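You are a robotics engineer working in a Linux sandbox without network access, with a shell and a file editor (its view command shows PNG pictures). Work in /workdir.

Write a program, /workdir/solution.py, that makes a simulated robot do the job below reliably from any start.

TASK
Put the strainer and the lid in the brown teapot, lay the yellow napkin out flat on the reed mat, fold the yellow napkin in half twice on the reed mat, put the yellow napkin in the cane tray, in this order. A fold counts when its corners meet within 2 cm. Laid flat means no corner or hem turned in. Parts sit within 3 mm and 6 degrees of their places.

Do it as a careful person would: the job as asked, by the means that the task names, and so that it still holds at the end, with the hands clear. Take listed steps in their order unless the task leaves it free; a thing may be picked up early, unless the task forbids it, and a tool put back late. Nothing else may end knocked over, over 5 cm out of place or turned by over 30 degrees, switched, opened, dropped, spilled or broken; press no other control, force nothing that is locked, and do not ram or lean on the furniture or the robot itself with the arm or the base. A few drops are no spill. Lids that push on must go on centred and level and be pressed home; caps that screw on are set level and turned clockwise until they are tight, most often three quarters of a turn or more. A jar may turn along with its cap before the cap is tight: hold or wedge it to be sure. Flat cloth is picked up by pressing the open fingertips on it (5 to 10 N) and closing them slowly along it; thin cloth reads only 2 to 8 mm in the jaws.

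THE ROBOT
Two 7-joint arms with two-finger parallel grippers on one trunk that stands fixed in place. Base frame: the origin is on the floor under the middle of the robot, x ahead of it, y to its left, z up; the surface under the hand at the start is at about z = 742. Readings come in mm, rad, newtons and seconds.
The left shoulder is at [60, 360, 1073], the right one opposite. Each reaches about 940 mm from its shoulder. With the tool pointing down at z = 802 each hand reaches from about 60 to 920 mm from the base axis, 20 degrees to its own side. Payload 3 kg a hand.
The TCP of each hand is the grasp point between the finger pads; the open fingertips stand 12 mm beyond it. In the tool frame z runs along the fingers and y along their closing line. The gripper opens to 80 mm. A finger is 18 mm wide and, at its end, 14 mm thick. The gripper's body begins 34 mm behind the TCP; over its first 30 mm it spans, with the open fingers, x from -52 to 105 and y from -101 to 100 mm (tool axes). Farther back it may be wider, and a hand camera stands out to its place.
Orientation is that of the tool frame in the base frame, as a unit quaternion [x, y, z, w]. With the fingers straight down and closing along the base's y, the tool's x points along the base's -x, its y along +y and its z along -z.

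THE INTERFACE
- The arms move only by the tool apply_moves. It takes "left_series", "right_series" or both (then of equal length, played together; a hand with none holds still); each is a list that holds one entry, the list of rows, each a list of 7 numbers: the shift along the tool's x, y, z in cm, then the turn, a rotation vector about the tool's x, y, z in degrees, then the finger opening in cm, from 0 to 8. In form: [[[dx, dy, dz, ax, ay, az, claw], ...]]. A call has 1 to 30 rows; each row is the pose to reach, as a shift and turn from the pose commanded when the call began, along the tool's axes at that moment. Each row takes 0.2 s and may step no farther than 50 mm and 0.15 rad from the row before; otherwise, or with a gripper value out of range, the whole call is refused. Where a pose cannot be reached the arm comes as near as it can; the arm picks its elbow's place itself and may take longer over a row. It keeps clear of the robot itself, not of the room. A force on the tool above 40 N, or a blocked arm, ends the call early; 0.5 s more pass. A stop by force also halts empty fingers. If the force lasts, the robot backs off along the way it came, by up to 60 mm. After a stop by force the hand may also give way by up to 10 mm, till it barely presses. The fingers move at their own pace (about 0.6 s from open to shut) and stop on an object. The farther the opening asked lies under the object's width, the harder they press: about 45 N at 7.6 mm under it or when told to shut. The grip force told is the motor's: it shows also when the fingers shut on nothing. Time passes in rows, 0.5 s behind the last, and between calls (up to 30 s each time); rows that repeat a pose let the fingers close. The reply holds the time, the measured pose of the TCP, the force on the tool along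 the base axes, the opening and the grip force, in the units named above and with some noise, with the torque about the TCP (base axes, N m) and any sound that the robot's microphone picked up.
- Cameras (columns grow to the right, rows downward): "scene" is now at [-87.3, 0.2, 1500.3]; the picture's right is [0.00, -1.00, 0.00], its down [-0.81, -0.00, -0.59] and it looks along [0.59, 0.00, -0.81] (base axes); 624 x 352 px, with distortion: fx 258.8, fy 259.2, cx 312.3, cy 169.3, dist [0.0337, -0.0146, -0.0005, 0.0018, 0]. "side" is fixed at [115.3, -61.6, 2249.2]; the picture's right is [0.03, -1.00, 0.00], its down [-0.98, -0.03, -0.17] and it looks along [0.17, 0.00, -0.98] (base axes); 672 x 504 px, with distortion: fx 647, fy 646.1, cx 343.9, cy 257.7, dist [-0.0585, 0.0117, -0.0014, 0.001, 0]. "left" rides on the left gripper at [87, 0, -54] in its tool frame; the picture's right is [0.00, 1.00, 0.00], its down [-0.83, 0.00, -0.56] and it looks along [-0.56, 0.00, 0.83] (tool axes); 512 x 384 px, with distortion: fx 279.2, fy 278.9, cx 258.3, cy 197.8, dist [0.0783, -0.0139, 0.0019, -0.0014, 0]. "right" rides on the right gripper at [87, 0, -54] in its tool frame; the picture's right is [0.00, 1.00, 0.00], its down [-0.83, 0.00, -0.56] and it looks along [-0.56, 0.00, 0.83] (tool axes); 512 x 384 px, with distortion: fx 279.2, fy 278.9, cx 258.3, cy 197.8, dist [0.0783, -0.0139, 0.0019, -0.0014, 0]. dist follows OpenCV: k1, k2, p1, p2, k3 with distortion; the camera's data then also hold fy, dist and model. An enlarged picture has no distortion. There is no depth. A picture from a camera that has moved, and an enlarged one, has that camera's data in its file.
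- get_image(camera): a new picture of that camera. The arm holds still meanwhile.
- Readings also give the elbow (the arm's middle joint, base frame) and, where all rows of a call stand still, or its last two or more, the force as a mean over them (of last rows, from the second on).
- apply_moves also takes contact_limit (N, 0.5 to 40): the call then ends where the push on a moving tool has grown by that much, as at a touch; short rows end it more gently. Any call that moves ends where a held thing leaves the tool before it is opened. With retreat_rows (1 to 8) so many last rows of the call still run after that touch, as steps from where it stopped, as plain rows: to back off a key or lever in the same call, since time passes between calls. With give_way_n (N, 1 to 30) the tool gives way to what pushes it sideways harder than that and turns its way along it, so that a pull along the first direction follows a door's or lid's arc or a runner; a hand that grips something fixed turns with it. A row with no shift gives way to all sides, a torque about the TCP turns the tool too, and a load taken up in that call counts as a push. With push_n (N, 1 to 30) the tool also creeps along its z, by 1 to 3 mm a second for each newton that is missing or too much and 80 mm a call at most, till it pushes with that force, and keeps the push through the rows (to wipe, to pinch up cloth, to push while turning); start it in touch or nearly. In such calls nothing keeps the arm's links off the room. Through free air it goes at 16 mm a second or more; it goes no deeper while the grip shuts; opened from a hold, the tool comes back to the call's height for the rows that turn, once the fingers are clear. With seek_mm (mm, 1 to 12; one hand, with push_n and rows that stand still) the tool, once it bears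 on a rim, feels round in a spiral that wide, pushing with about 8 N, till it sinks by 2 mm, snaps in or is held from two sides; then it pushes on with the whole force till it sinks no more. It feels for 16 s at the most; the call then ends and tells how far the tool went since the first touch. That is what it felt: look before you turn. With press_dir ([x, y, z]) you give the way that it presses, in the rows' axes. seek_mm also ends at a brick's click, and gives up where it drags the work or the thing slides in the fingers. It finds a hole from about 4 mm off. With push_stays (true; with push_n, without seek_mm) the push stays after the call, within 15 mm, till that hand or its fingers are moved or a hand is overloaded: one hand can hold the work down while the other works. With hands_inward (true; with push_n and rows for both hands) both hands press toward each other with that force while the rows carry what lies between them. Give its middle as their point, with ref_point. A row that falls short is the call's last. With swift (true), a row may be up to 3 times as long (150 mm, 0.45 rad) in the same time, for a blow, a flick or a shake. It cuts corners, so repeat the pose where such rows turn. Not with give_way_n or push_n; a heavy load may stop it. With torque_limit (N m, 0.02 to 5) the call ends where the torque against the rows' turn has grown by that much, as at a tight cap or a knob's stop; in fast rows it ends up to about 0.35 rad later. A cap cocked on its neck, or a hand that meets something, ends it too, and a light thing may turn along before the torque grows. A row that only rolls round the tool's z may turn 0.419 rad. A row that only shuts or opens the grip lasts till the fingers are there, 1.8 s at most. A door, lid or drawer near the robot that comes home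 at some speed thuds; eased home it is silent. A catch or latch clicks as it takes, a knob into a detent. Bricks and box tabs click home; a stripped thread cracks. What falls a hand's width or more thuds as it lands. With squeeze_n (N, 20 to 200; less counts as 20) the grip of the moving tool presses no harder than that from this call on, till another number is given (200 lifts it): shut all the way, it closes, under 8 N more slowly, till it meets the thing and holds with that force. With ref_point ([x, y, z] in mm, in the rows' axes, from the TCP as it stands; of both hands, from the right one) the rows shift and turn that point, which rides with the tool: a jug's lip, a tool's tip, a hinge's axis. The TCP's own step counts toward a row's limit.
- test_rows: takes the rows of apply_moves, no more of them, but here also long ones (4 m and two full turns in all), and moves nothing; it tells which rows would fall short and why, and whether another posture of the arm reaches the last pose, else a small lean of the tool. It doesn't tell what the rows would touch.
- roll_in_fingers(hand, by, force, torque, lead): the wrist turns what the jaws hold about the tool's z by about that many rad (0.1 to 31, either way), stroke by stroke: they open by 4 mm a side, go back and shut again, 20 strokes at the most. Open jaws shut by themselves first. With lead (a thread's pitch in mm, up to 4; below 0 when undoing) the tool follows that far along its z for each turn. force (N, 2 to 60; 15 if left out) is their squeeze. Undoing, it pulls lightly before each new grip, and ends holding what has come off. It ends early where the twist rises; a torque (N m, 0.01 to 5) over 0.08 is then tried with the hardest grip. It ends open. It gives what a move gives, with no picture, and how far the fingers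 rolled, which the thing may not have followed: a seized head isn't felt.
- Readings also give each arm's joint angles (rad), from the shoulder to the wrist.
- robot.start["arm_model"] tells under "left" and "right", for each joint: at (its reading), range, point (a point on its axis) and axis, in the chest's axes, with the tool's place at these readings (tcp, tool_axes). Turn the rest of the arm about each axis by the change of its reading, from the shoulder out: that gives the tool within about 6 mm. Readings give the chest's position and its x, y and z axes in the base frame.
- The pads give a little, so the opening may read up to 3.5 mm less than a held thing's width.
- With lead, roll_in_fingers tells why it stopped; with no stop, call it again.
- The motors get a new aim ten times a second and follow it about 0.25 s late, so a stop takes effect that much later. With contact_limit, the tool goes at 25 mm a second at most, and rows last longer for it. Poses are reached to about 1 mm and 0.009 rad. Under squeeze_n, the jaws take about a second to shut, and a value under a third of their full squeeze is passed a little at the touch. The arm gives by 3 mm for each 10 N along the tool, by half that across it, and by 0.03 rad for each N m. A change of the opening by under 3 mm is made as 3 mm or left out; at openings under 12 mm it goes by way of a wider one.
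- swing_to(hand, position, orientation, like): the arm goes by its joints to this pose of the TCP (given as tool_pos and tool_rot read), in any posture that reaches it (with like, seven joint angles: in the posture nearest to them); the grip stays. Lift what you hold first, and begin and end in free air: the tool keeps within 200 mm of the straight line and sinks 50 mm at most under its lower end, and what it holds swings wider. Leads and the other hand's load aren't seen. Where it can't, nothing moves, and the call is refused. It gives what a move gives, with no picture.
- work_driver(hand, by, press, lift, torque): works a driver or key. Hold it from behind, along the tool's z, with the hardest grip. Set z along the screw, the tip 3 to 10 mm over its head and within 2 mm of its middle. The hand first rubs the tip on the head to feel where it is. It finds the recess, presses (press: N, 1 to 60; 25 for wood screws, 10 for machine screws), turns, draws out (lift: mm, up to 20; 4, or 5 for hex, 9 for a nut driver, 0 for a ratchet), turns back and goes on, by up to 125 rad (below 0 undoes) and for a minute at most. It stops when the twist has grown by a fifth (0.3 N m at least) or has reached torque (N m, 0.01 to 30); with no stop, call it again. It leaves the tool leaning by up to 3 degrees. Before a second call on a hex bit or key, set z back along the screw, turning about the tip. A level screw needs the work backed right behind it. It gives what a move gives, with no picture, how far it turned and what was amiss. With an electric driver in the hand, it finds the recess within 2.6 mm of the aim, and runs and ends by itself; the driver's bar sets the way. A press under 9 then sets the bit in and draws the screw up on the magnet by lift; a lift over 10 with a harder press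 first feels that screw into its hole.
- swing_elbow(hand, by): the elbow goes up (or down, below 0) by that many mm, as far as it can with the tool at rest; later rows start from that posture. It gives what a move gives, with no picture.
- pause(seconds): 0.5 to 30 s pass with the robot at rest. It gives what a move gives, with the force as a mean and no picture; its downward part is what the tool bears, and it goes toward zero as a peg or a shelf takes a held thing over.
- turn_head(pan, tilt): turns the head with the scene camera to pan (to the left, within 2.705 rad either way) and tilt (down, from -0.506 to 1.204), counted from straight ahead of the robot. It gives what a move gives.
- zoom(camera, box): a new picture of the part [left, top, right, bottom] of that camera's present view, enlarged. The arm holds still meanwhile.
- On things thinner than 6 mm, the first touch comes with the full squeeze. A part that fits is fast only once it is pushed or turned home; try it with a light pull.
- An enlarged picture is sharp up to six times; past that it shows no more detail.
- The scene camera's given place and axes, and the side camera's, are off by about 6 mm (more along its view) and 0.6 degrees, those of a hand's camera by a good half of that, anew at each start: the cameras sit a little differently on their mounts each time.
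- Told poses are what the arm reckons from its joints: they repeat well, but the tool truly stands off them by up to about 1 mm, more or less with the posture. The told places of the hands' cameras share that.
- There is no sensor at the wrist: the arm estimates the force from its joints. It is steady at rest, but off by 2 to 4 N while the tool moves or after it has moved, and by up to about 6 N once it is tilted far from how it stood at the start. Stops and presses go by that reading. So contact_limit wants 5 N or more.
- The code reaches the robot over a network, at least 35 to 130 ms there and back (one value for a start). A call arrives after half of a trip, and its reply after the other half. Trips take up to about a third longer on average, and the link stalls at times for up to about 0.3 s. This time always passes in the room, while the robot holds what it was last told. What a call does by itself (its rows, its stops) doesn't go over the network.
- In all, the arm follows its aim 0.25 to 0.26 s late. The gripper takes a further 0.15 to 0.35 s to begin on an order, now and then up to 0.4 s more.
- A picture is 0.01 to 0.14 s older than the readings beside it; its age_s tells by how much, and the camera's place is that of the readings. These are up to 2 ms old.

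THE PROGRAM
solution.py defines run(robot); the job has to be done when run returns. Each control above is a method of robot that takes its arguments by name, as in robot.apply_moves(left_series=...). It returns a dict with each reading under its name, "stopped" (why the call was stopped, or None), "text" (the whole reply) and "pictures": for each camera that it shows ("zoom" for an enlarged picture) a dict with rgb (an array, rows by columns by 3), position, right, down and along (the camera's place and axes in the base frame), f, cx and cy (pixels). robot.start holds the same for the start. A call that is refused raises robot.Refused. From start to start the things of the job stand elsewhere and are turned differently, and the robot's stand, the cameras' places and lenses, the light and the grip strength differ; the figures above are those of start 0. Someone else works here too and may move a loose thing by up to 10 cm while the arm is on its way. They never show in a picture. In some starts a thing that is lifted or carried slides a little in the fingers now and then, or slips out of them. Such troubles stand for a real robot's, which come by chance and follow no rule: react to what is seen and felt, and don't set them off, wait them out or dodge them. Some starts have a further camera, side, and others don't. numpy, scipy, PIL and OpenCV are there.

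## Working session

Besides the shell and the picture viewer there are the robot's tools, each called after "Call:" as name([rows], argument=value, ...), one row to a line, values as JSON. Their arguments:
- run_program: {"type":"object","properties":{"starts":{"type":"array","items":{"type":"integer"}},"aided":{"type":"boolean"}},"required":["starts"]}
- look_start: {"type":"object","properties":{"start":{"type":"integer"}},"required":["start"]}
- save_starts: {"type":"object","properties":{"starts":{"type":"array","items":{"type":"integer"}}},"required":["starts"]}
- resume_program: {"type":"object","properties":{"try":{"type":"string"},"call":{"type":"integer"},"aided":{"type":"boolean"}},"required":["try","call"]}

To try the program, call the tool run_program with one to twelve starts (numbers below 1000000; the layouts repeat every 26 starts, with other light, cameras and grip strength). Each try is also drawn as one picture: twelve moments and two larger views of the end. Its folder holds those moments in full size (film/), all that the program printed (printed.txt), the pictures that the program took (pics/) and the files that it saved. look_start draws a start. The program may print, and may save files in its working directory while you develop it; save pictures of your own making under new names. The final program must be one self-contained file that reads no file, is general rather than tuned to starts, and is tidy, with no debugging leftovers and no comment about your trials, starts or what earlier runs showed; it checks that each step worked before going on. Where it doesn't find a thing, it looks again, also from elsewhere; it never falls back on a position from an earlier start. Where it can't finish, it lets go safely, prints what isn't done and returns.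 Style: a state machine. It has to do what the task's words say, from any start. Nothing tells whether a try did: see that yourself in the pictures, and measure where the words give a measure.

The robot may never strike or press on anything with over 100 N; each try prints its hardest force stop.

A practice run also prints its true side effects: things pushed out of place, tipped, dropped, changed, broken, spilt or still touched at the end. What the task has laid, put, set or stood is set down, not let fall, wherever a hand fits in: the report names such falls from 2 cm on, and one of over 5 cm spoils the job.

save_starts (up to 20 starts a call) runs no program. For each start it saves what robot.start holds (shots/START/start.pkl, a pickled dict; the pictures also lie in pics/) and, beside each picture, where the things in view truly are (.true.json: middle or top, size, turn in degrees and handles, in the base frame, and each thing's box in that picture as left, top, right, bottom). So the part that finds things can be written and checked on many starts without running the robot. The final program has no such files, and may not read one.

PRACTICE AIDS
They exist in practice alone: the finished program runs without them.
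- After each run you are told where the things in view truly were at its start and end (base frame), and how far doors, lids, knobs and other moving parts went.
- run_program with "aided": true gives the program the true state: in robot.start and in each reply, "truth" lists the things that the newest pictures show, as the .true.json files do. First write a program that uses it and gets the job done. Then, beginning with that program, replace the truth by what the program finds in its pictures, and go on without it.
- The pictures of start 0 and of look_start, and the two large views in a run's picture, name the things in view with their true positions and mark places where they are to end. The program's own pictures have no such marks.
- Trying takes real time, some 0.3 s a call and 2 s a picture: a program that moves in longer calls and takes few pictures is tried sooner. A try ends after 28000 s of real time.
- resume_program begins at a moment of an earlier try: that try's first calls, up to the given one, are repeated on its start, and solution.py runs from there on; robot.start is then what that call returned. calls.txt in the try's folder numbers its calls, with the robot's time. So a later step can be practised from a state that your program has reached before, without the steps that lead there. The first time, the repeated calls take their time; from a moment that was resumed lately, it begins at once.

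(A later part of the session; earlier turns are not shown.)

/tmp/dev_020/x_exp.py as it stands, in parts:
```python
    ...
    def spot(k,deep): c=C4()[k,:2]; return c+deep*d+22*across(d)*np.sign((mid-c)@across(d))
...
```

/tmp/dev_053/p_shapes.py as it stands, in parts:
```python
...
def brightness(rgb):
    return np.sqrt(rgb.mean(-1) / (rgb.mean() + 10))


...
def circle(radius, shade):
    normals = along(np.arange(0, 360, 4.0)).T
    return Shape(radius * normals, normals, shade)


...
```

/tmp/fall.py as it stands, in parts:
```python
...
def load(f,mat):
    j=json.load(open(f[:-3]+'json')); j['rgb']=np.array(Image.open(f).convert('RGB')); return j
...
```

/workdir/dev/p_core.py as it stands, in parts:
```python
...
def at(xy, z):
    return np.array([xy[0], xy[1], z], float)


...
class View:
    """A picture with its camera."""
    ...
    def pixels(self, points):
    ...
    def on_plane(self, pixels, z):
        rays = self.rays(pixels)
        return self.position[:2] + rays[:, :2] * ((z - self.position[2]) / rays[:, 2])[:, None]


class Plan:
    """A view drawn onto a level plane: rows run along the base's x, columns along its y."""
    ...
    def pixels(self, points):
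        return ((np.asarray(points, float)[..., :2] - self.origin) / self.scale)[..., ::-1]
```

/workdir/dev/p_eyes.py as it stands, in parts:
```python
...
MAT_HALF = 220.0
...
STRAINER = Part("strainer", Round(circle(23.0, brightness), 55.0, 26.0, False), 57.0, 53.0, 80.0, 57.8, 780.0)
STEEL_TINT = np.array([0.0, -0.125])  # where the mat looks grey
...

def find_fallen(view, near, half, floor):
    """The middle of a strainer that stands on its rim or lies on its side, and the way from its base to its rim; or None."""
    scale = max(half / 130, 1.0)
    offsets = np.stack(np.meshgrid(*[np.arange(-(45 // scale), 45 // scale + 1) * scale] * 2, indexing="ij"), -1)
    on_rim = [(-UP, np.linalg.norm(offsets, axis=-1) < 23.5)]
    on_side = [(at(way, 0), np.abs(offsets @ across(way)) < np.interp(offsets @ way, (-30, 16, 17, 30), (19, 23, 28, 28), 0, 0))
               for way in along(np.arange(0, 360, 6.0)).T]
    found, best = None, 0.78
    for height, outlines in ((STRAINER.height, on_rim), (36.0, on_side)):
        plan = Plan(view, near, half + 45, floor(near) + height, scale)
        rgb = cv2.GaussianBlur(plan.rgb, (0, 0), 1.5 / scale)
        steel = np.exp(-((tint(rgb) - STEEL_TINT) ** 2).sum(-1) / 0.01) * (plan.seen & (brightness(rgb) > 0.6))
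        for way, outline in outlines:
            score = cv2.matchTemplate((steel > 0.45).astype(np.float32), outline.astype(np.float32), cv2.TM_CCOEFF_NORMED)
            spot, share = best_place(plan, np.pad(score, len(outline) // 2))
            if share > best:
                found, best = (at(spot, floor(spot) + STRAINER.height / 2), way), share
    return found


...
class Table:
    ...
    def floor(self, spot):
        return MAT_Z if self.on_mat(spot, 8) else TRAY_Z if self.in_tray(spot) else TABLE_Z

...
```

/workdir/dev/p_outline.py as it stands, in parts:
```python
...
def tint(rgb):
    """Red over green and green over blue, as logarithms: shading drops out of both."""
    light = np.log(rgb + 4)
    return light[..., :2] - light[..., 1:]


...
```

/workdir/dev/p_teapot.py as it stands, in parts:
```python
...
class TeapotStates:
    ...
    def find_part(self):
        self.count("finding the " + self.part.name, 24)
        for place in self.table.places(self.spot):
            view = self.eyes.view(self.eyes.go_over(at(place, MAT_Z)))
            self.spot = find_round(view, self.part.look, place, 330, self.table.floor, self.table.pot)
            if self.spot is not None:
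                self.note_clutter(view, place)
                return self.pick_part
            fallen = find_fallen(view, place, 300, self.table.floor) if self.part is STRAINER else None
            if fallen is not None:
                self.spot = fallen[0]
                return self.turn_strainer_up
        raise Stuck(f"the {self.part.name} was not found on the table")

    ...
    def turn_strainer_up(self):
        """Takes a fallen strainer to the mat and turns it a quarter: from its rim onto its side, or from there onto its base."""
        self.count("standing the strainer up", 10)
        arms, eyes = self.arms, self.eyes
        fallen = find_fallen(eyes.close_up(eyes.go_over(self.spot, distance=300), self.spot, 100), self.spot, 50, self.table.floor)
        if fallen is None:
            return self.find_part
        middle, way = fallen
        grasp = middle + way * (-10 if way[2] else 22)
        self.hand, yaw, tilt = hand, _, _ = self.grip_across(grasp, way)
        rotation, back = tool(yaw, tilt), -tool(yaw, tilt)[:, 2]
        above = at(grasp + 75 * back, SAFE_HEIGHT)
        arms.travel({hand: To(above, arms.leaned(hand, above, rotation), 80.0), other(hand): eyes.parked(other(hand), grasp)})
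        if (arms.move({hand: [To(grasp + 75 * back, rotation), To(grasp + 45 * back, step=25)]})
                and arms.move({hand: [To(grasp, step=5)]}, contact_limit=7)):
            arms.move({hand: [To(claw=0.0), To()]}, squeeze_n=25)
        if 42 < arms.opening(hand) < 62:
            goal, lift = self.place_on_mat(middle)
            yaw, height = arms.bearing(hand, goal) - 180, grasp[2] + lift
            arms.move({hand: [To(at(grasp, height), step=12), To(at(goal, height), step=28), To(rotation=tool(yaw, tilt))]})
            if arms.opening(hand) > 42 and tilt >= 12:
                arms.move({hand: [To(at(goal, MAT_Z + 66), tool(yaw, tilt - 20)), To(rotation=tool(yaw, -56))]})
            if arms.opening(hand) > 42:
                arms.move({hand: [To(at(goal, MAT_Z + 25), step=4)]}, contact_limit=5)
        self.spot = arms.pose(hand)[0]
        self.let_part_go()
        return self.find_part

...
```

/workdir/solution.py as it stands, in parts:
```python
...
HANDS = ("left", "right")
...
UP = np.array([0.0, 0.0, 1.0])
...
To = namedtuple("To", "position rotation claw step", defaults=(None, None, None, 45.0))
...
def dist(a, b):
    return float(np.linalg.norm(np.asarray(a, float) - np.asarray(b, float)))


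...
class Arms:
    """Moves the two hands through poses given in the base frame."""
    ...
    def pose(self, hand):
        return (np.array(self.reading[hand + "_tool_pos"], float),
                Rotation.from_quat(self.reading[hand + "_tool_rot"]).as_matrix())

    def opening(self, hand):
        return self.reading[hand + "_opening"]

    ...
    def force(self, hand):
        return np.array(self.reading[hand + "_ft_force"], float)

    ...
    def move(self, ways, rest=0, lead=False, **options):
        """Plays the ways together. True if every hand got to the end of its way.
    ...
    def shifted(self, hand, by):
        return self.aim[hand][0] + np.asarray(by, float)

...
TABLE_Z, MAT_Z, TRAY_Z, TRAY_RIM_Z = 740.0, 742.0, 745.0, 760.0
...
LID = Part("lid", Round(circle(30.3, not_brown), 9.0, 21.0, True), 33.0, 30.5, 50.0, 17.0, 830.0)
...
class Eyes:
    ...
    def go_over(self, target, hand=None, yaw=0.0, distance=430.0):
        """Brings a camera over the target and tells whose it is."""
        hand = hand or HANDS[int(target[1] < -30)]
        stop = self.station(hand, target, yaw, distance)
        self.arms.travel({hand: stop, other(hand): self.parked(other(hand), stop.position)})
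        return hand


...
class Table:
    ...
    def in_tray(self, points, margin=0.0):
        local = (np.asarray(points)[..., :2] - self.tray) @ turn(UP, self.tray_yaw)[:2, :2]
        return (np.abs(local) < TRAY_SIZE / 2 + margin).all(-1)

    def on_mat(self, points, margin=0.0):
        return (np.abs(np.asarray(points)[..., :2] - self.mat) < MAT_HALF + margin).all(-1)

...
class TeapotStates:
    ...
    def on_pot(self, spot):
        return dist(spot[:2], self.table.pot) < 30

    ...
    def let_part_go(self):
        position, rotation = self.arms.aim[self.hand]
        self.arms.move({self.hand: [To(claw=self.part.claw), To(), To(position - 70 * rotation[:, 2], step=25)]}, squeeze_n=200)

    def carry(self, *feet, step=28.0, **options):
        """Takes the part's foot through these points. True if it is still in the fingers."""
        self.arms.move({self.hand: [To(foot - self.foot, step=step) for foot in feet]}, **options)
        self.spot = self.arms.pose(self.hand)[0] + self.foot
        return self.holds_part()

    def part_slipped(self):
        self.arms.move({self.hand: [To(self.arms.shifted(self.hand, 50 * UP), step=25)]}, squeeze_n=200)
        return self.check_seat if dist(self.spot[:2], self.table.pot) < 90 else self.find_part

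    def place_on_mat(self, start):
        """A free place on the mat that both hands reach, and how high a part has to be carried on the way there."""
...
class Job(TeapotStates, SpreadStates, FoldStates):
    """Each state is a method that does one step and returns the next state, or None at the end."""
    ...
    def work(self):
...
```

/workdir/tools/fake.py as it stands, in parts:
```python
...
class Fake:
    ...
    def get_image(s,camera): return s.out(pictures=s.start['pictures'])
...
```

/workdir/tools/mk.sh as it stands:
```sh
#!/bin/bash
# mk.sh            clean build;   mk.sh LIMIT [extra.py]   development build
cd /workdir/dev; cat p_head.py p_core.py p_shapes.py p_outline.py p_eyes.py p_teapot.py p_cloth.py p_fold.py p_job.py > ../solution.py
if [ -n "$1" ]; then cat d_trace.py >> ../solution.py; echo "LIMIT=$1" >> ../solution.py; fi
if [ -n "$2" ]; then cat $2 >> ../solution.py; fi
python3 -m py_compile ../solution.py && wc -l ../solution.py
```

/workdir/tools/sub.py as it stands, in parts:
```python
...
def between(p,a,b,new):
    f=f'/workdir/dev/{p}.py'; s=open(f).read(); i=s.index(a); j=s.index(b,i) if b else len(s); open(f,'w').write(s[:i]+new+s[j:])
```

```bash
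cd /workdir; cat > /tmp/t3.py <<'E'
exec(open('/tmp/fall.py').read().split("if __name__")[0])
rows=[]
for run,n in (('1046','006_right'),('1046','008_left'),('1052','006_right'),('1057','008_left')):
    v=S.View(load(f'runs/088_start{run}/pics/003_right.png',0)); c=v.on_plane(np.array([[256,150.]]),742)[0]; p=S.Plan(v,c,120,742,4.0); r,y=np.median(S.tint(p.rgb[p.seen]),0)
    v=S.View(load(f'runs/088_start{run}/pics/{n}.png',0),np.exp([-r,0,y])); c=v.on_plane(np.array([[256,150.]]),742)[0]
    r=S.find_fallen(v,c,300,lambda _:742.); im=np.clip(v.rgb,0,255).astype(np.uint8)
    if r: cv2.circle(im,tuple(int(x) for x in v.pixels(r[0])),25,(255,0,0),1)
    rows.append(im)
Image.fromarray(np.vstack([np.hstack(rows[:2]),np.hstack(rows[2:])])).save('/tmp/f.png')
E
python3 /tmp/t3.py
```

```text
088_start1049 003_right 0.059647083 0.220788
088_start1052 003_right 0.07419348 0.19489503
088_start1052 011_left 0.08653021 0.19626236
```

View /tmp/f.png

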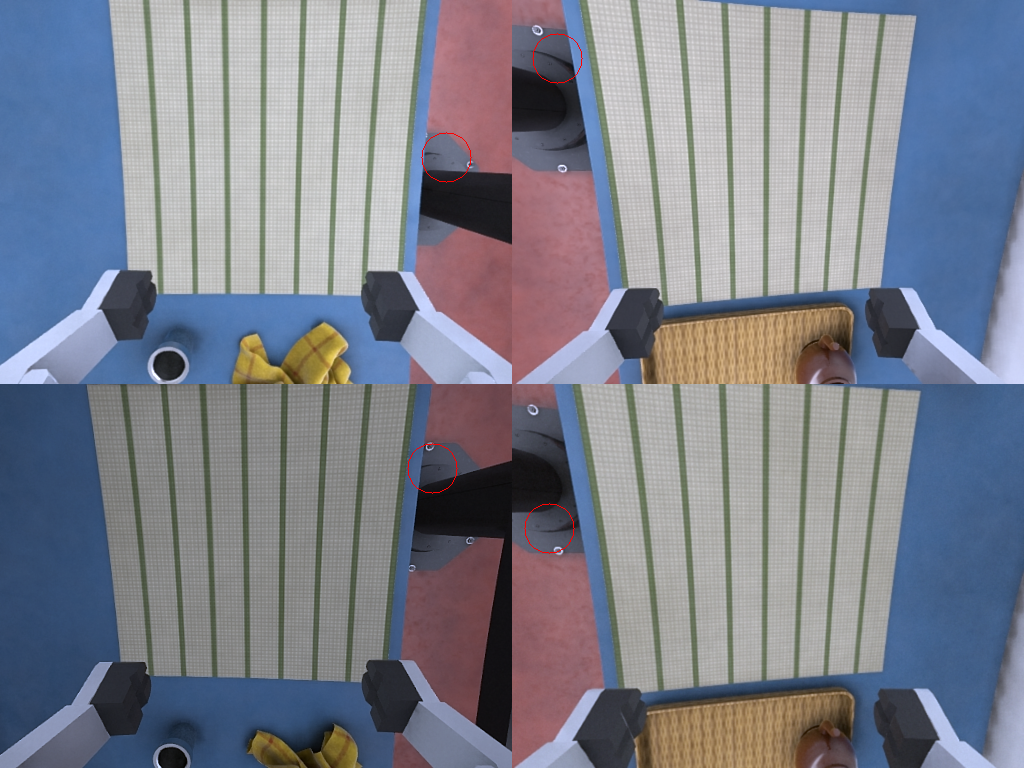

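```bash
cd /workdir; python3 - <<'E'
import sys
sys.path.insert(0,'tools'); from sub import *
sub('p_eyes',('def find_fallen(view, near, half, floor):','def find_fallen(view, near, half, table):'),
('plan = Plan(view, near, half + 45, floor(near) + height, scale)','plan = Plan(view, near, half + 45, table.floor(near) + height, scale)'),
('''        steel = np.exp(-((tint(rgb) - STEEL_TINT) ** 2).sum(-1) / 0.01) * (plan.seen & (brightness(rgb) > 0.6))
''','''        steel = (np.linalg.norm(tint(rgb) - STEEL_TINT, axis=-1) < 0.09) & (brightness(rgb) > 0.6)
        steel &= plan.seen & (plan.grid[..., 0] > table.mat[0] - MAT_HALF - 15)
'''),
('(steel > 0.45).astype(np.float32)','steel.astype(np.float32)'),
('(at(spot, floor(spot) + STRAINER.height / 2), way)','(at(spot, table.floor(spot) + STRAINER.height / 2), way)'))
sub('p_teapot',('''            fallen = find_fallen(view, place, 300, self.table.floor) if self.part is STRAINER else None
''','''            fallen = find_fallen(view, place, 300, self.table) if self.part is STRAINER and self.hand else None
'''),
('self.spot, 100), self.spot, 50, self.table.floor)','self.spot, 100), self.spot, 50, self.table)'))
E
tools/mk.sh; cat dev/d_trace.py | head -70; sed -n 44,60p runs/088_start1052/calls.txt
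```

```text
1902 ../solution.py


# ======== development only
import os, time, pickle, re, json, traceback
np.set_printoptions(precision=1, suppress=True, linewidth=200)
T0=time.time(); LOG=open('log.txt','a'); START=int((re.findall(r'start(\d+)',os.getcwd()) or [0])[-1])
TRUTH={}; NCALL=[0]; NOW=[0.]; STATE=['']; JOB=[None]; HOOK={}
def log(*a): print(f'[{NCALL[0]} {NOW[0]:.0f}s {time.time()-T0:.0f}]',*a,file=LOG,flush=True)
def note_truth(r):
    for t in r.get('truth',[]): TRUTH[t['name']]=t
def cloth():
    n=TRUTH.get('yellow napkin')
    if not n: return ''
    C=np.array(n['own_corners']); D=np.linalg.norm(C[:,None]-C,axis=-1)
    return f"open {n['lies_open']} near {np.sort(D,1)[:,1].max():.0f} all {D.max():.0f} {C.astype(int).tolist()}"
def parts(): return [(k[-6:],TRUTH[k]['centre'],TRUTH[k]['tilt']) for k in ('teapot strainer','brown teapot lid','brown teapot') if k in TRUTH]
def hands(): 
    a=JOB[0].arms; return ' '.join(f"{h[0].upper()}{a.pose(h)[0]} F{a.force(h)} o{a.opening(h)} g{a.grip(h)}" for h in HANDS)
class Spy:
    def __init__(s,robot): s.r=robot; s.start=robot.start; s.Refused=robot.Refused; note_truth(robot.start)
    def __getattr__(s,name):
        def f(**a):
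            NCALL[0]+=1
            try: r=getattr(s.r,name)(**a)
            except s.Refused as e: log('   REFUSED',name,str(e)[:200]); raise
            note_truth(r); NOW[0]=r.get('t',NOW[0])
            if name=='apply_moves' and HOOK.get('text'): log(r['text'][:1500])
            if name=='swing_to': log('   SWING',a['hand'],'like' in a)
            if r.get('stopped'): log('   STOP',r['stopped'][:90],[r.get(h+'_opening') for h in HANDS])
            if name in('apply_moves','test_rows') and ('short' in r['text'] or 'sound' in r['text']): log('   TEXT' if name!='test_rows' else '   TEST',[l[:170] for l in r['text'].split('\n') if 'short' in l or 'sound' in l])
            if name=='apply_moves' and ('push_n' in a or 'contact_limit' in a): log('   moved',{k:v for k,v in a.items() if k in('push_n','contact_limit')},*[f"{h[0].upper()}{np.array(r[h+'_tool_pos'])} F{np.array(r[h+'_ft_force'])} o{r[h+'_opening']}" for h in HANDS if h+'_series' in a])
            return r
        return f
def wrap_method(cls,name,after):
    old=getattr(cls,name)
    def new(self,*a,**k):
        r=old(self,*a,**k); after(self,r,*a,**k); return r
    new.__name__=name; setattr(cls,name,new)
def _moved(s,r,ways,*a,**k):
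    off={h:(round(dist(s.pose(h)[0],s.aim[h][0]),1),round(float(Rotation.from_matrix(s.aim[h][1].T@s.pose(h)[1]).magnitude()),3)) for h in ways}
    if not r or any(a>3.5 and s.pose(h)[0][2]>775 or b>.03 for h,(a,b) in off.items()): log('   move',r,off)
wrap_method(Arms,'move',_moved)
def keep(tag,view,**more):
    t=JOB[0].table
    pickle.dump(dict(view={**view.__dict__,'rgb':view.rgb.astype(np.float16)},truth=dict(TRUTH),state=STATE[0],mat=t.mat,tray=t.tray,tray_yaw=t.tray_yaw,pot=t.pot,**more),open(f'v{NCALL[0]:04d}_{STATE[0]}_{tag}.pkl','wb'))
LAST=[None]
def _seen(s,r,cam,*a): LAST[0]=(r,cam); (STATE[0] in('survey','find_part','pick_part','seat_part','check_seat','fold_once','fold_again','stow') and keep(cam,r))
wrap_method(Eyes,'view',_seen); wrap_method(Eyes,'close_up',_seen)
def quadlog(o):
    if o.area<7e4: return ''
    q=np.array([f.point for f in o.flaws()[::2]]); return 'L'+str(np.r_[np.linalg.norm(np.roll(q,-1,0)-q,axis=1),dist(q[0],q[2]),dist(q[1],q[3])].round().astype(int))
def _napkin(s,o):
    keep('napkin',LAST[0][0],hand=LAST[0][1],c=o.middle,did=HOOK.get('did',''),held=s.held,creases=list(s.creases)); b=o.box()
    log('NAPKIN after',HOOK.get('did',''),'area',round(o.area/841),'box',np.linalg.norm(b[1:],axis=1),'flaws',np.array([f.size for f in o.flaws()]) if o.area>7e4 else '',cloth(),quadlog(o))
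wrap_method(ClothWork,'see_napkin',_napkin)
def _closer(s,o):
    if STATE[0] in('check_fold','check_stowed'):
        h=LAST[0][1]; keep('close',s.eyes.close_up(h,at(o.middle,MAT_Z),175 if len(s.creases)==1 else 115),hand=h,c=o.middle,did=HOOK.get('did',''),creases=list(s.creases))
wrap_method(ClothWork,'see_napkin',_closer)
wrap_method(ClothWork,'pinch',lambda s,r,g: log('   pinch',r,[(x.spot,round(x.yaw),x.tilt,int(x.out.any())) for x in g.values()],[s.arms.opening(h) for h in g]))
wrap_method(ClothWork,'press',lambda s,r,g: log('   press',[(round(float(r[h]-s.touch(g[h])[2]),1),float(s.arms.force(h)[2])) for h in g]))
wrap_method(ClothWork,'slide',lambda s,r,*a,**k: log('   slide',r,*a))
wrap_method(ClothWork,'lift',lambda s,r,w,**k: log('   lift',r,[(s.arms.opening(h),s.arms.grip(h)) for h in w],cloth() if STATE[0][:4] in('fold','stow') else ''))
def C4(): return np.array(TRUTH['yellow napkin']['own_corners'],float)
def stage(tag): log('   STAGE',tag,json.dumps(dict(C=C4().tolist(),L=JOB[0].arms.pose('left')[0].tolist(),R=JOB[0].arms.pose('right')[0].tolist(),o=[JOB[0].arms.opening(h) for h in HANDS])))
def zkeep(j,tag,w=120):
    for h in HANDS:
        r=j.arms.call('zoom',camera=h,box=[256-w,max(384-int(w*1.5),0),256+w,384]); keep(tag+'_'+h,View(r['pictures']['zoom'],j.eyes.gains[h]).remounted(j.eyes.errors[h]),pose=j.arms.pose(h))
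_scoop=EdgeWork.scoop
def _scoop2(s,ways):
44 60.5 s apply_moves
45 61.6 s apply_moves
46 63.2 s apply_moves
47 65.4 s apply_moves
48 66.3 s swing_to
49 66.4 s get_image
50 69.8 s apply_moves
51 69.9 s get_image
52 73.0 s apply_moves
53 73.2 s get_image
54 76.5 s apply_moves
55 76.7 s get_image
56 79.5 s apply_moves
57 79.7 s get_image
58 82.5 s apply_moves
59 82.6 s get_image
60 86.6 s apply_moves
```

```bash
cd /workdir; cp solution.py /tmp/clean_v3.py; cat > /tmp/tail.py <<'E'

np.set_printoptions(precision=1, suppress=True)
_call=Arms.call
def call(s,name,**a):
    r=_call(s,name,**a); j=JOB[0]
    if j.hand and j.table.pot is not None:
        t=[(x['centre'],x['tilt']) for x in r.get('truth',[]) if 'strainer' in x['name']]
        print('    ',name,s.pose(j.hand)[0],s.pose(j.hand)[1][:,2]*100,s.opening(j.hand),s.force(j.hand),(r.get('stopped') or '')[:60],t,[l[:120] for l in r['text'].split('\n') if 'short' in l or 'sound' in l])
    return r
Arms.call=call
_ff=find_fallen
def find_fallen(*a):
    r=_ff(*a); print('   fallen',r and (r[0],r[1]*100)); return r
JOB=[None]
def run(robot):
    job=JOB[0]=Job(robot); job.hand='left'
    def end(): return None
    fp=job.find_part
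    def find_part():
        return None if job.part is LID else fp()
    job.find_part=find_part
    job.spot=np.array(SPOT)
    job.work()
E
cat /tmp/clean_v3.py /tmp/tail.py > solution.py; echo "SPOT=(560.,0.,742.)" >> solution.py; python3 -m py_compile solution.py
```

```text
(no output)
```

Call:
resume_program(try="088_start1052", call=46, aided=true)

```text
start 1052: the program crashed; ended at 63 s after 0 calls; force stops 0; side effects: tea basket is still touched; picture: runs/089_start1052/film.png
truly, at the start (base frame, mm): teapot strainer middle [683.0, 409.0, 768.0], turned 153.0 degrees; brown teapot lid middle [635.0, 519.0, 756.0], turned 27.0 degrees; yellow napkin middle [462.0, 452.0, 760.0], its own corners [[375.0, 452.0, 741.0], [428.0, 376.0, 741.0], [565.0, 411.0, 745.0], [427.0, 477.0, 774.0]], 20% lying open; reed mat top [565.0, 80.0, 742.0], turned 0.0 degrees; tea tray top [547.0, -270.0, 745.0], turned -90.0 degrees; brown teapot middle [670.0, -270.0, 785.0], turned -90.0 degrees; cane tray middle [547.0, -270.0, 751.0], turned -90.0 degrees
truly, at the end (base frame, mm): teapot strainer middle [612.0, 20.0, 822.0], turned 157.0 degrees; brown teapot lid middle [635.0, 519.0, 756.0], turned 27.0 degrees; yellow napkin middle [462.0, 452.0, 760.0], its own corners [[375.0, 452.0, 741.0], [428.0, 376.0, 741.0], [565.0, 411.0, 745.0], [427.0, 477.0, 774.0]], 20% lying open; reed mat top [565.0, 80.0, 742.0], turned 0.0 degrees; tea tray top [547.0, -270.0, 745.0], turned -90.0 degrees; brown teapot middle [670.0, -270.0, 785.0], turned -90.0 degrees; cane tray middle [547.0, -270.0, 751.0], turned -90.0 degrees
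Traceback (most recent call last):
  File "solution.py", line 1918, in run
    job=JOB[0]=Job(robot); job.hand='left'
               ~~~^^^^^^^
  File "solution.py", line 1845, in __init__
    self.eyes = Eyes(self.arms)
                ~~~~^^^^^^^^^^^
  File "solution.py", line 739, in __init__
    self.lens[hand] = lens = View(arms.robot.start["pictures"][hand])
                                  ~~~~~~~~~~~~~~~~~~~~~~~~~~~~^^^^^^
KeyError: 'left'
```

```bash
cd /workdir; python3 - <<'E'
import sys
sys.path.insert(0,'tools'); from sub import *
between('p_teapot','    def part_slipped(self):','    def place_on_mat','''    def part_slipped(self):
        """A part that has only slid in the fingers is set down, to be gripped anew."""
        arms, table, hand = self.arms, self.table, self.hand
        if arms.opening(hand) < self.part.width / 2:
            arms.move({hand: [To(arms.shifted(hand, 50 * UP), step=25)]}, squeeze_n=200)
        else:
            if not (self.on_pot(self.spot) and self.spot[2] < self.part.seat + 5):
                if not table.on_mat(self.spot, -35):
                    goal, lift = self.place_on_mat(self.spot)
                    height = 860.0 if table.in_tray(self.spot, 40) else TABLE_Z + lift + 10
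                    self.carry(at(self.spot, height), at(goal, height))
                self.carry(at(self.spot, MAT_Z - 5), step=5, contact_limit=5)
            self.let_part_go()
        return self.check_seat if dist(self.spot[:2], table.pot) < 90 else self.find_part

''')
E
tools/mk.sh; cp solution.py /tmp/clean_v3.py
python3 - <<'E'
s=open('/tmp/tail.py').read()
s=s.replace("""    job=JOB[0]=Job(robot); job.hand='left'
""","""    print({k:robot.start[k] for k in robot.start if k[:4]=='left' and k[5:] in ('opening','grasp_force','tool_pos')})
    robot.start['pictures']={h:robot.get_image(camera=h)['pictures'][h] for h in HANDS}
    job=JOB[0]=Job(robot); job.hand='left'
    job.eyes.go_over(at((612,20),MAT_Z))
""")
open('/tmp/tail.py','w').write(s)
E
cat /tmp/clean_v3.py /tmp/tail.py > solution.py; echo "SPOT=(560.,0.,742.)" >> solution.py; python3 -m py_compile solution.py
```

```text
1913 ../solution.py
```

Call:
resume_program(try="088_start1052", call=46, aided=true)

```text
start 1052: the program ran to its end; ended at 198 s after 66 calls; force stops 0; side effects: none; picture: runs/090_start1052/film.png
truly, at the start (base frame, mm): teapot strainer middle [683.0, 409.0, 768.0], turned 153.0 degrees; brown teapot lid middle [635.0, 519.0, 756.0], turned 27.0 degrees; yellow napkin middle [462.0, 452.0, 760.0], its own corners [[375.0, 452.0, 741.0], [428.0, 376.0, 741.0], [565.0, 411.0, 745.0], [427.0, 477.0, 774.0]], 20% lying open; reed mat top [565.0, 80.0, 742.0], turned 0.0 degrees; tea tray top [547.0, -270.0, 745.0], turned -90.0 degrees; brown teapot middle [670.0, -270.0, 785.0], turned -90.0 degrees; cane tray middle [547.0, -270.0, 751.0], turned -90.0 degrees
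truly, at the end (base frame, mm): teapot strainer middle [669.0, -273.0, 808.0], turned -6.0 degrees; brown teapot lid middle [635.0, 519.0, 756.0], turned 27.0 degrees; yellow napkin middle [462.0, 452.0, 760.0], its own corners [[375.0, 452.0, 741.0], [428.0, 376.0, 741.0], [565.0, 411.0, 745.0], [427.0, 477.0, 774.0]], 20% lying open; reed mat top [565.0, 80.0, 742.0], turned 0.0 degrees; tea tray top [547.0, -270.0, 745.0], turned -90.0 degrees; brown teapot middle [670.0, -270.0, 785.0], turned -90.0 degrees; cane tray middle [547.0, -270.0, 751.0], turned -90.0 degrees
2] [-37.1  -5.7 -92.7] 79.8 [2.  1.1 1.9]  [([637.0, -1.0, 770.0], 0)] []
169 s: pick part
     apply_moves [635.   -0.  891.4] [  -0.1    0.4 -100. ] 80.0 [-2.   0.5 -0.4]  [([637.0, -1.0, 770.0], 0)] []
     apply_moves [635.2   0.4 871.5] [  -0.1    0.4 -100. ] 80.0 [-1.2  0.4  0. ]  [([637.0, -1.0, 770.0], 0)] []
     zoom [635.2   0.4 871.5] [  -0.1    0.4 -100. ] 80.0 [-1.2  0.4  0. ]  [([637.0, -1.0, 770.0], 0)] []
     apply_moves [633.6  -1.  827.2] [  -0.     0.6 -100. ] 80.0 [-2.5 -0.5  0.6]  [([637.0, -1.0, 770.0], 0)] []
     apply_moves [633.6  -0.8 796.8] [  -0.     0.6 -100. ] 80.0 [-2.2  0.3  0.9]  [([637.0, -1.0, 770.0], 0)] []
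     zoom [633.6  -0.8 796.8] [  -0.     0.6 -100. ] 80.0 [-2.2  0.3  0.9]  [([637.0, -1.0, 770.0], 0)] []
     apply_moves [633.4  -0.7 796.3] [  -0.1    0.4 -100. ] 58.3 [-2.4 -0.4  0.7]  [([634.0, -1.0, 771.0], 0)] []
179 s: seat part
     apply_moves [634.3  -0.8 814.6] [  -0.1    0.4 -100. ] 58.3 [-0.3  1.1  0.1]  [([634.0, 0.0, 789.0], 0)] []
     apply_moves [642.4 -64.2 901. ] [  -0.1    0.4 -100. ] 58.1 [-1.4  1.  -0.8]  [([642.0, -64.0, 875.0], 0)] []
     apply_moves [ 668.2 -222.6  900.1] [  -0.1    0.4 -100. ] 58.1 [-0.6  0.4 -1.6]  [([668.0, -222.0, 874.0], 0)] []
     zoom [ 668.2 -222.6  900.1] [  -0.1    0.4 -100. ] 58.1 [-0.6  0.4 -1.6]  [([668.0, -222.0, 874.0], 0)] []
     apply_moves [ 666.8 -274.1  898.2] [  -0.3    0.6 -100. ] 58.1 [-1.1  0.7 -1. ]  [([667.0, -274.0, 872.0], 0)] []
     apply_moves [ 668.9 -274.1  898. ] [  -0.1    0.4 -100. ] 58.1 [-1.2  0.7 -1.3]  [([669.0, -274.0, 872.0], 0)] []
     apply_moves [ 668.9 -273.   837.2] [  -0.     0.3 -100. ] 58.1 [ 0.   1.  -1.5] stopped in row 14 (right hand): the force on the tool change [([669.0, -273.0, 811.0], 0)] []
     apply_moves [ 668.5 -274.2  906.7] [  -0.     0.3 -100. ] 80.0 [-2.2  0.8 -2. ]  [([669.0, -273.0, 808.0], 0)] []
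192 s: check seat
     apply_moves [ 666.8 -222.9  923.7] [ -0.3 -44.9 -89.4] 80.0 [-1.8  1.6 -0.5]  [([669.0, -273.0, 808.0], 0)] []
     swing_to [ 667.  -223.3  923.7] [ -0.2 -44.9 -89.4] 80.0 [-1.8  1.5 -0.5]  [([669.0, -273.0, 808.0], 0)] []
     zoom [ 667.  -223.3  923.7] [ -0.2 -44.9 -89.4] 80.0 [-1.8  1.5 -0.5]  [([669.0, -273.0, 808.0], 0)] []
194 s: find part
     apply_moves [ 599.8 -440.   960. ] [  -0.3    0.3 -100. ] 80.0 [-0.9  0.5 -1.2]  [([669.0, -273.0, 808.0], 0)] []
Not done: put the lid on the teapot; lay the napkin out flat; fold the napkin in half twice; put the napkin in the tray.
```

```bash
cd /workdir; cut -c1-230 runs/090_start1052/printed.txt
```

```text
{'left_tool_pos': [594.8, 19.6, 858.1], 'left_opening': 54.5, 'left_grasp_force': 34.6}
66 s: survey
85 s: find part
     apply_moves [ 595.7   10.5 1087.7] [-41.6  -2.5 -90.9] 80.0 [ 1.5  1.5 -0.6]  [([514.0, 1.0, 770.0], 180)] []
     get_image [ 595.7   10.5 1087.7] [-41.6  -2.5 -90.9] 80.0 [ 1.5  1.5 -0.6]  [([514.0, 1.0, 770.0], 180)] []
   fallen (array([515. ,   3.5, 770.5]), array([  -0.,   -0., -100.]))
89 s: turn strainer up
     apply_moves [566.7   3.2 984.1] [-45.1  -0.1 -89.2] 80.0 [ 2.  -0.8  0.3]  [([514.0, 1.0, 770.0], 180)] []
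     zoom [566.7   3.2 984.1] [-45.1  -0.1 -89.2] 80.0 [ 2.  -0.8  0.3]  [([514.0, 1.0, 770.0], 180)] []
   fallen (array([512. ,   2.5, 770.5]), array([  -0.,   -0., -100.]))
     apply_moves [540.8 -13.4 904.6] [-28.2   2.9 -95.9] 80.0 [1.8 0.2 0.2]  [([514.0, 1.0, 770.0], 180)] []
     apply_moves [536.8 -16.1 890. ] [-31.8  25.5 -91.3] 80.0 [1.9 1.8 0.1]  [([514.0, 1.0, 770.0], 180)] []
     apply_moves [526.9  -9.3 822.3] [-31.8  25.3 -91.4] 80.0 [ 0.8  1.4 -1.1]  [([514.0, 1.0, 770.0], 180)] []
     apply_moves [512.6   2.1 781.3] [-31.8  25.3 -91.4] 80.0 [0.3 1.  0. ]  [([514.0, 1.0, 770.0], 180)] []
     apply_moves [512.6   2.  781.3] [-31.8  25.3 -91.4] 48.8 [ 0.5  1.  -0.2]  [([514.0, 2.0, 771.0], 180)] []
     apply_moves [596.2  20.2 797.1] [-34.6  21.8 -91.2] 48.8 [ 2.1  1.5 -0.5]  [([598.0, 20.0, 787.0], 180)] []
     apply_moves [595.7  20.  808.8] [ 70.1 -44.2 -55.9] 48.8 [-0.2  0.   1.6]  [([605.0, 15.0, 809.0], 100)] []
     apply_moves [596.2  19.8 770.4] [ 69.3 -44.4 -56.8] 48.5 [-0.3  1.   3.9]  [([606.0, 14.0, 770.0], 86)] []
     apply_moves [547.4  51.5 807.8] [ 69.5 -44.4 -56.6] 79.4 [1.4 0.6 0.8]  [([602.0, 13.0, 769.0], 82)] []
118 s: find part
     apply_moves [ 610.1   40.2 1068.5] [-41.6  11.  -90.3] 79.4 [0.9 2.2 0.4]  [([602.0, 13.0, 769.0], 82)] []
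     apply_moves [ 616.7   38.7 1088.8] [-37.7  -5.5 -92.5] 79.4 [1.1 0.9 0.9]  [([602.0, 13.0, 769.0], 82)] []
     swing_to [ 616.1   38.7 1087.9] [-37.5  -4.9 -92.6] 79.4 [1.4 0.2 0.9]  [([602.0, 13.0, 769.0], 82)] []
     get_image [ 616.1   38.7 1087.9] [-37.5  -4.9 -92.6] 79.4 [1.4 0.2 0.9]  [([602.0, 13.0, 769.0], 82)] []
   fallen (array([602. ,  14. , 770.5]), array([ 80.9, -58.8,   0. ]))
128 s: turn strainer up
     apply_moves [643.7  19.8 985.5] [-41.6  -2.5 -90.9] 79.4 [2.7 0.9 0.7]  [([602.0, 13.0, 769.0], 82)] []
     swing_to [644.   19.2 985.2] [-41.3  -2.3 -91.1] 79.4 [ 1.   0.7 -0.3]  [([602.0, 13.0, 769.0], 82)] []
     zoom [644.   19.2 985.2] [-41.3  -2.3 -91.1] 79.4 [ 1.   0.7 -0.3]  [([602.0, 13.0, 769.0], 82)] []
   fallen (array([602. ,  14. , 770.5]), array([ 80.9, -58.8,   0. ]))
     apply_moves [644.5 -11.4 902.5] [-30.1   5.4 -95.2] 79.4 [1.3 1.  0.8]  [([602.0, 13.0, 769.0], 82)] []
     apply_moves [644.  -17.1 890.1] [-32.9  24.2 -91.3] 79.4 [ 0.5  0.6 -0.3]  [([602.0, 13.0, 769.0], 82)] []
     apply_moves [634.4  -9.4 812.1] [-32.9  24.2 -91.3] 79.4 [ 0.9  1.8 -0.8]  [([602.0, 13.0, 769.0], 82)] []
     apply_moves [619.7   0.9 770.3] [-32.9  24.2 -91.3] 79.4 [ 1.2  1.  -0.2]  [([602.0, 13.0, 769.0], 82)] []
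     apply_moves [619.8   0.8 770.6] [-32.9  24.2 -91.3] 57.8 [ 1.3  1.  -0.3]  [([603.0, 14.0, 769.0], 82)] []
     apply_moves [595.   20.2 786.6] [-34.2  21.7 -91.4] 57.4 [ 1.2  0.6 -0.2]  [([585.0, 27.0, 769.0], 82)] []
     apply_moves [595.4  19.  807.9] [ 69.9 -44.7 -55.8] 52.8 [0.  0.8 1.2]  [([609.0, 7.0, 796.0], 9)] []
     apply_moves [595.4  19.8 778.6] [ 69.8 -44.6 -56. ] 41.4 [0.8 0.8 1.6] stopped in row 10 (left hand): the held thing left the tool; [([627.0, 2.0, 771.0], 0)] ['left hand out of reach, approached as far as the arm can: row 9 
     apply_moves [546.1  51.1 817.3] [ 70.  -44.6 -55.9] 79.8 [0.4 0.5 1. ]  [([637.0, -1.0, 770.0], 0)] []
158 s: find part
     apply_moves [ 609.2   39.7 1068.1] [-41.4  11.  -90.4] 79.8 [ 0.3  0.6 -0.3]  [([637.0, -1.0, 770.0], 0)] []
     apply_moves [ 616.3   39.3 1087.5] [-37.7  -5.1 -92.5] 79.8 [2.  0.2 0.9]  [([637.0, -1.0, 770.0], 0)] []
     swing_to [ 615.    38.4 1088.2] [-37.1  -5.7 -92.7] 79.8 [2.  1.1 1.9]  [([637.0, -1.0, 770.0], 0)] []
     get_image [ 615.    38.4 1088.2] [-37.1  -5.7 -92.7] 79.8 [2.  1.1 1.9]  [([637.0, -1.0, 770.0], 0)] []
169 s: pick part
     apply_moves [635.   -0.  891.4] [  -0.1    0.4 -100. ] 80.0 [-2.   0.5 -0.4]  [([637.0, -1.0, 770.0], 0)] []
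     apply_moves [635.2   0.4 871.5] [  -0.1    0.4 -100. ] 80.0 [-1.2  0.4  0. ]  [([637.0, -1.0, 770.0], 0)] []
     zoom [635.2   0.4 871.5] [  -0.1    0.4 -100. ] 80.0 [-1.2  0.4  0. ]  [([637.0, -1.0, 770.0], 0)] []
     apply_moves [633.6  -1.  827.2] [  -0.     0.6 -100. ] 80.0 [-2.5 -0.5  0.6]  [([637.0, -1.0, 770.0], 0)] []
     apply_moves [633.6  -0.8 796.8] [  -0.     0.6 -100. ] 80.0 [-2.2  0.3  0.9]  [([637.0, -1.0, 770.0], 0)] []
     zoom [633.6  -0.8 796.8] [  -0.     0.6 -100. ] 80.0 [-2.2  0.3  0.9]  [([637.0, -1.0, 770.0], 0)] []
     apply_moves [633.4  -0.7 796.3] [  -0.1    0.4 -100. ] 58.3 [-2.4 -0.4  0.7]  [([634.0, -1.0, 771.0], 0)] []
179 s: seat part
     apply_moves [634.3  -0.8 814.6] [  -0.1    0.4 -100. ] 58.3 [-0.3  1.1  0.1]  [([634.0, 0.0, 789.0], 0)] []
     apply_moves [642.4 -64.2 901. ] [  -0.1    0.4 -100. ] 58.1 [-1.4  1.  -0.8]  [([642.0, -64.0, 875.0], 0)] []
     apply_moves [ 668.2 -222.6  900.1] [  -0.1    0.4 -100. ] 58.1 [-0.6  0.4 -1.6]  [([668.0, -222.0, 874.0], 0)] []
     zoom [ 668.2 -222.6  900.1] [  -0.1    0.4 -100. ] 58.1 [-0.6  0.4 -1.6]  [([668.0, -222.0, 874.0], 0)] []
     apply_moves [ 666.8 -274.1  898.2] [  -0.3    0.6 -100. ] 58.1 [-1.1  0.7 -1. ]  [([667.0, -274.0, 872.0], 0)] []
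     apply_moves [ 668.9 -274.1  898. ] [  -0.1    0.4 -100. ] 58.1 [-1.2  0.7 -1.3]  [([669.0, -274.0, 872.0], 0)] []
     apply_moves [ 668.9 -273.   837.2] [  -0.     0.3 -100. ] 58.1 [ 0.   1.  -1.5] stopped in row 14 (right hand): the force on the tool change [([669.0, -273.0, 811.0], 0)] []
     apply_moves [ 668.5 -274.2  906.7] [  -0.     0.3 -100. ] 80.0 [-2.2  0.8 -2. ]  [([669.0, -273.0, 808.0], 0)] []
192 s: check seat
     apply_moves [ 666.8 -222.9  923.7] [ -0.3 -44.9 -89.4] 80.0 [-1.8  1.6 -0.5]  [([669.0, -273.0, 808.0], 0)] []
     swing_to [ 667.  -223.3  923.7] [ -0.2 -44.9 -89.4] 80.0 [-1.8  1.5 -0.5]  [([669.0, -273.0, 808.0], 0)] []
     zoom [ 667.  -223.3  923.7] [ -0.2 -44.9 -89.4] 80.0 [-1.8  1.5 -0.5]  [([669.0, -273.0, 808.0], 0)] []
194 s: find part
     apply_moves [ 599.8 -440.   960. ] [  -0.3    0.3 -100. ] 80.0 [-0.9  0.5 -1.2]  [([669.0, -273.0, 808.0], 0)] []
Not done: put the lid on the teapot; lay the napkin out flat; fold the napkin in half twice; put the napkin in the tray.
```

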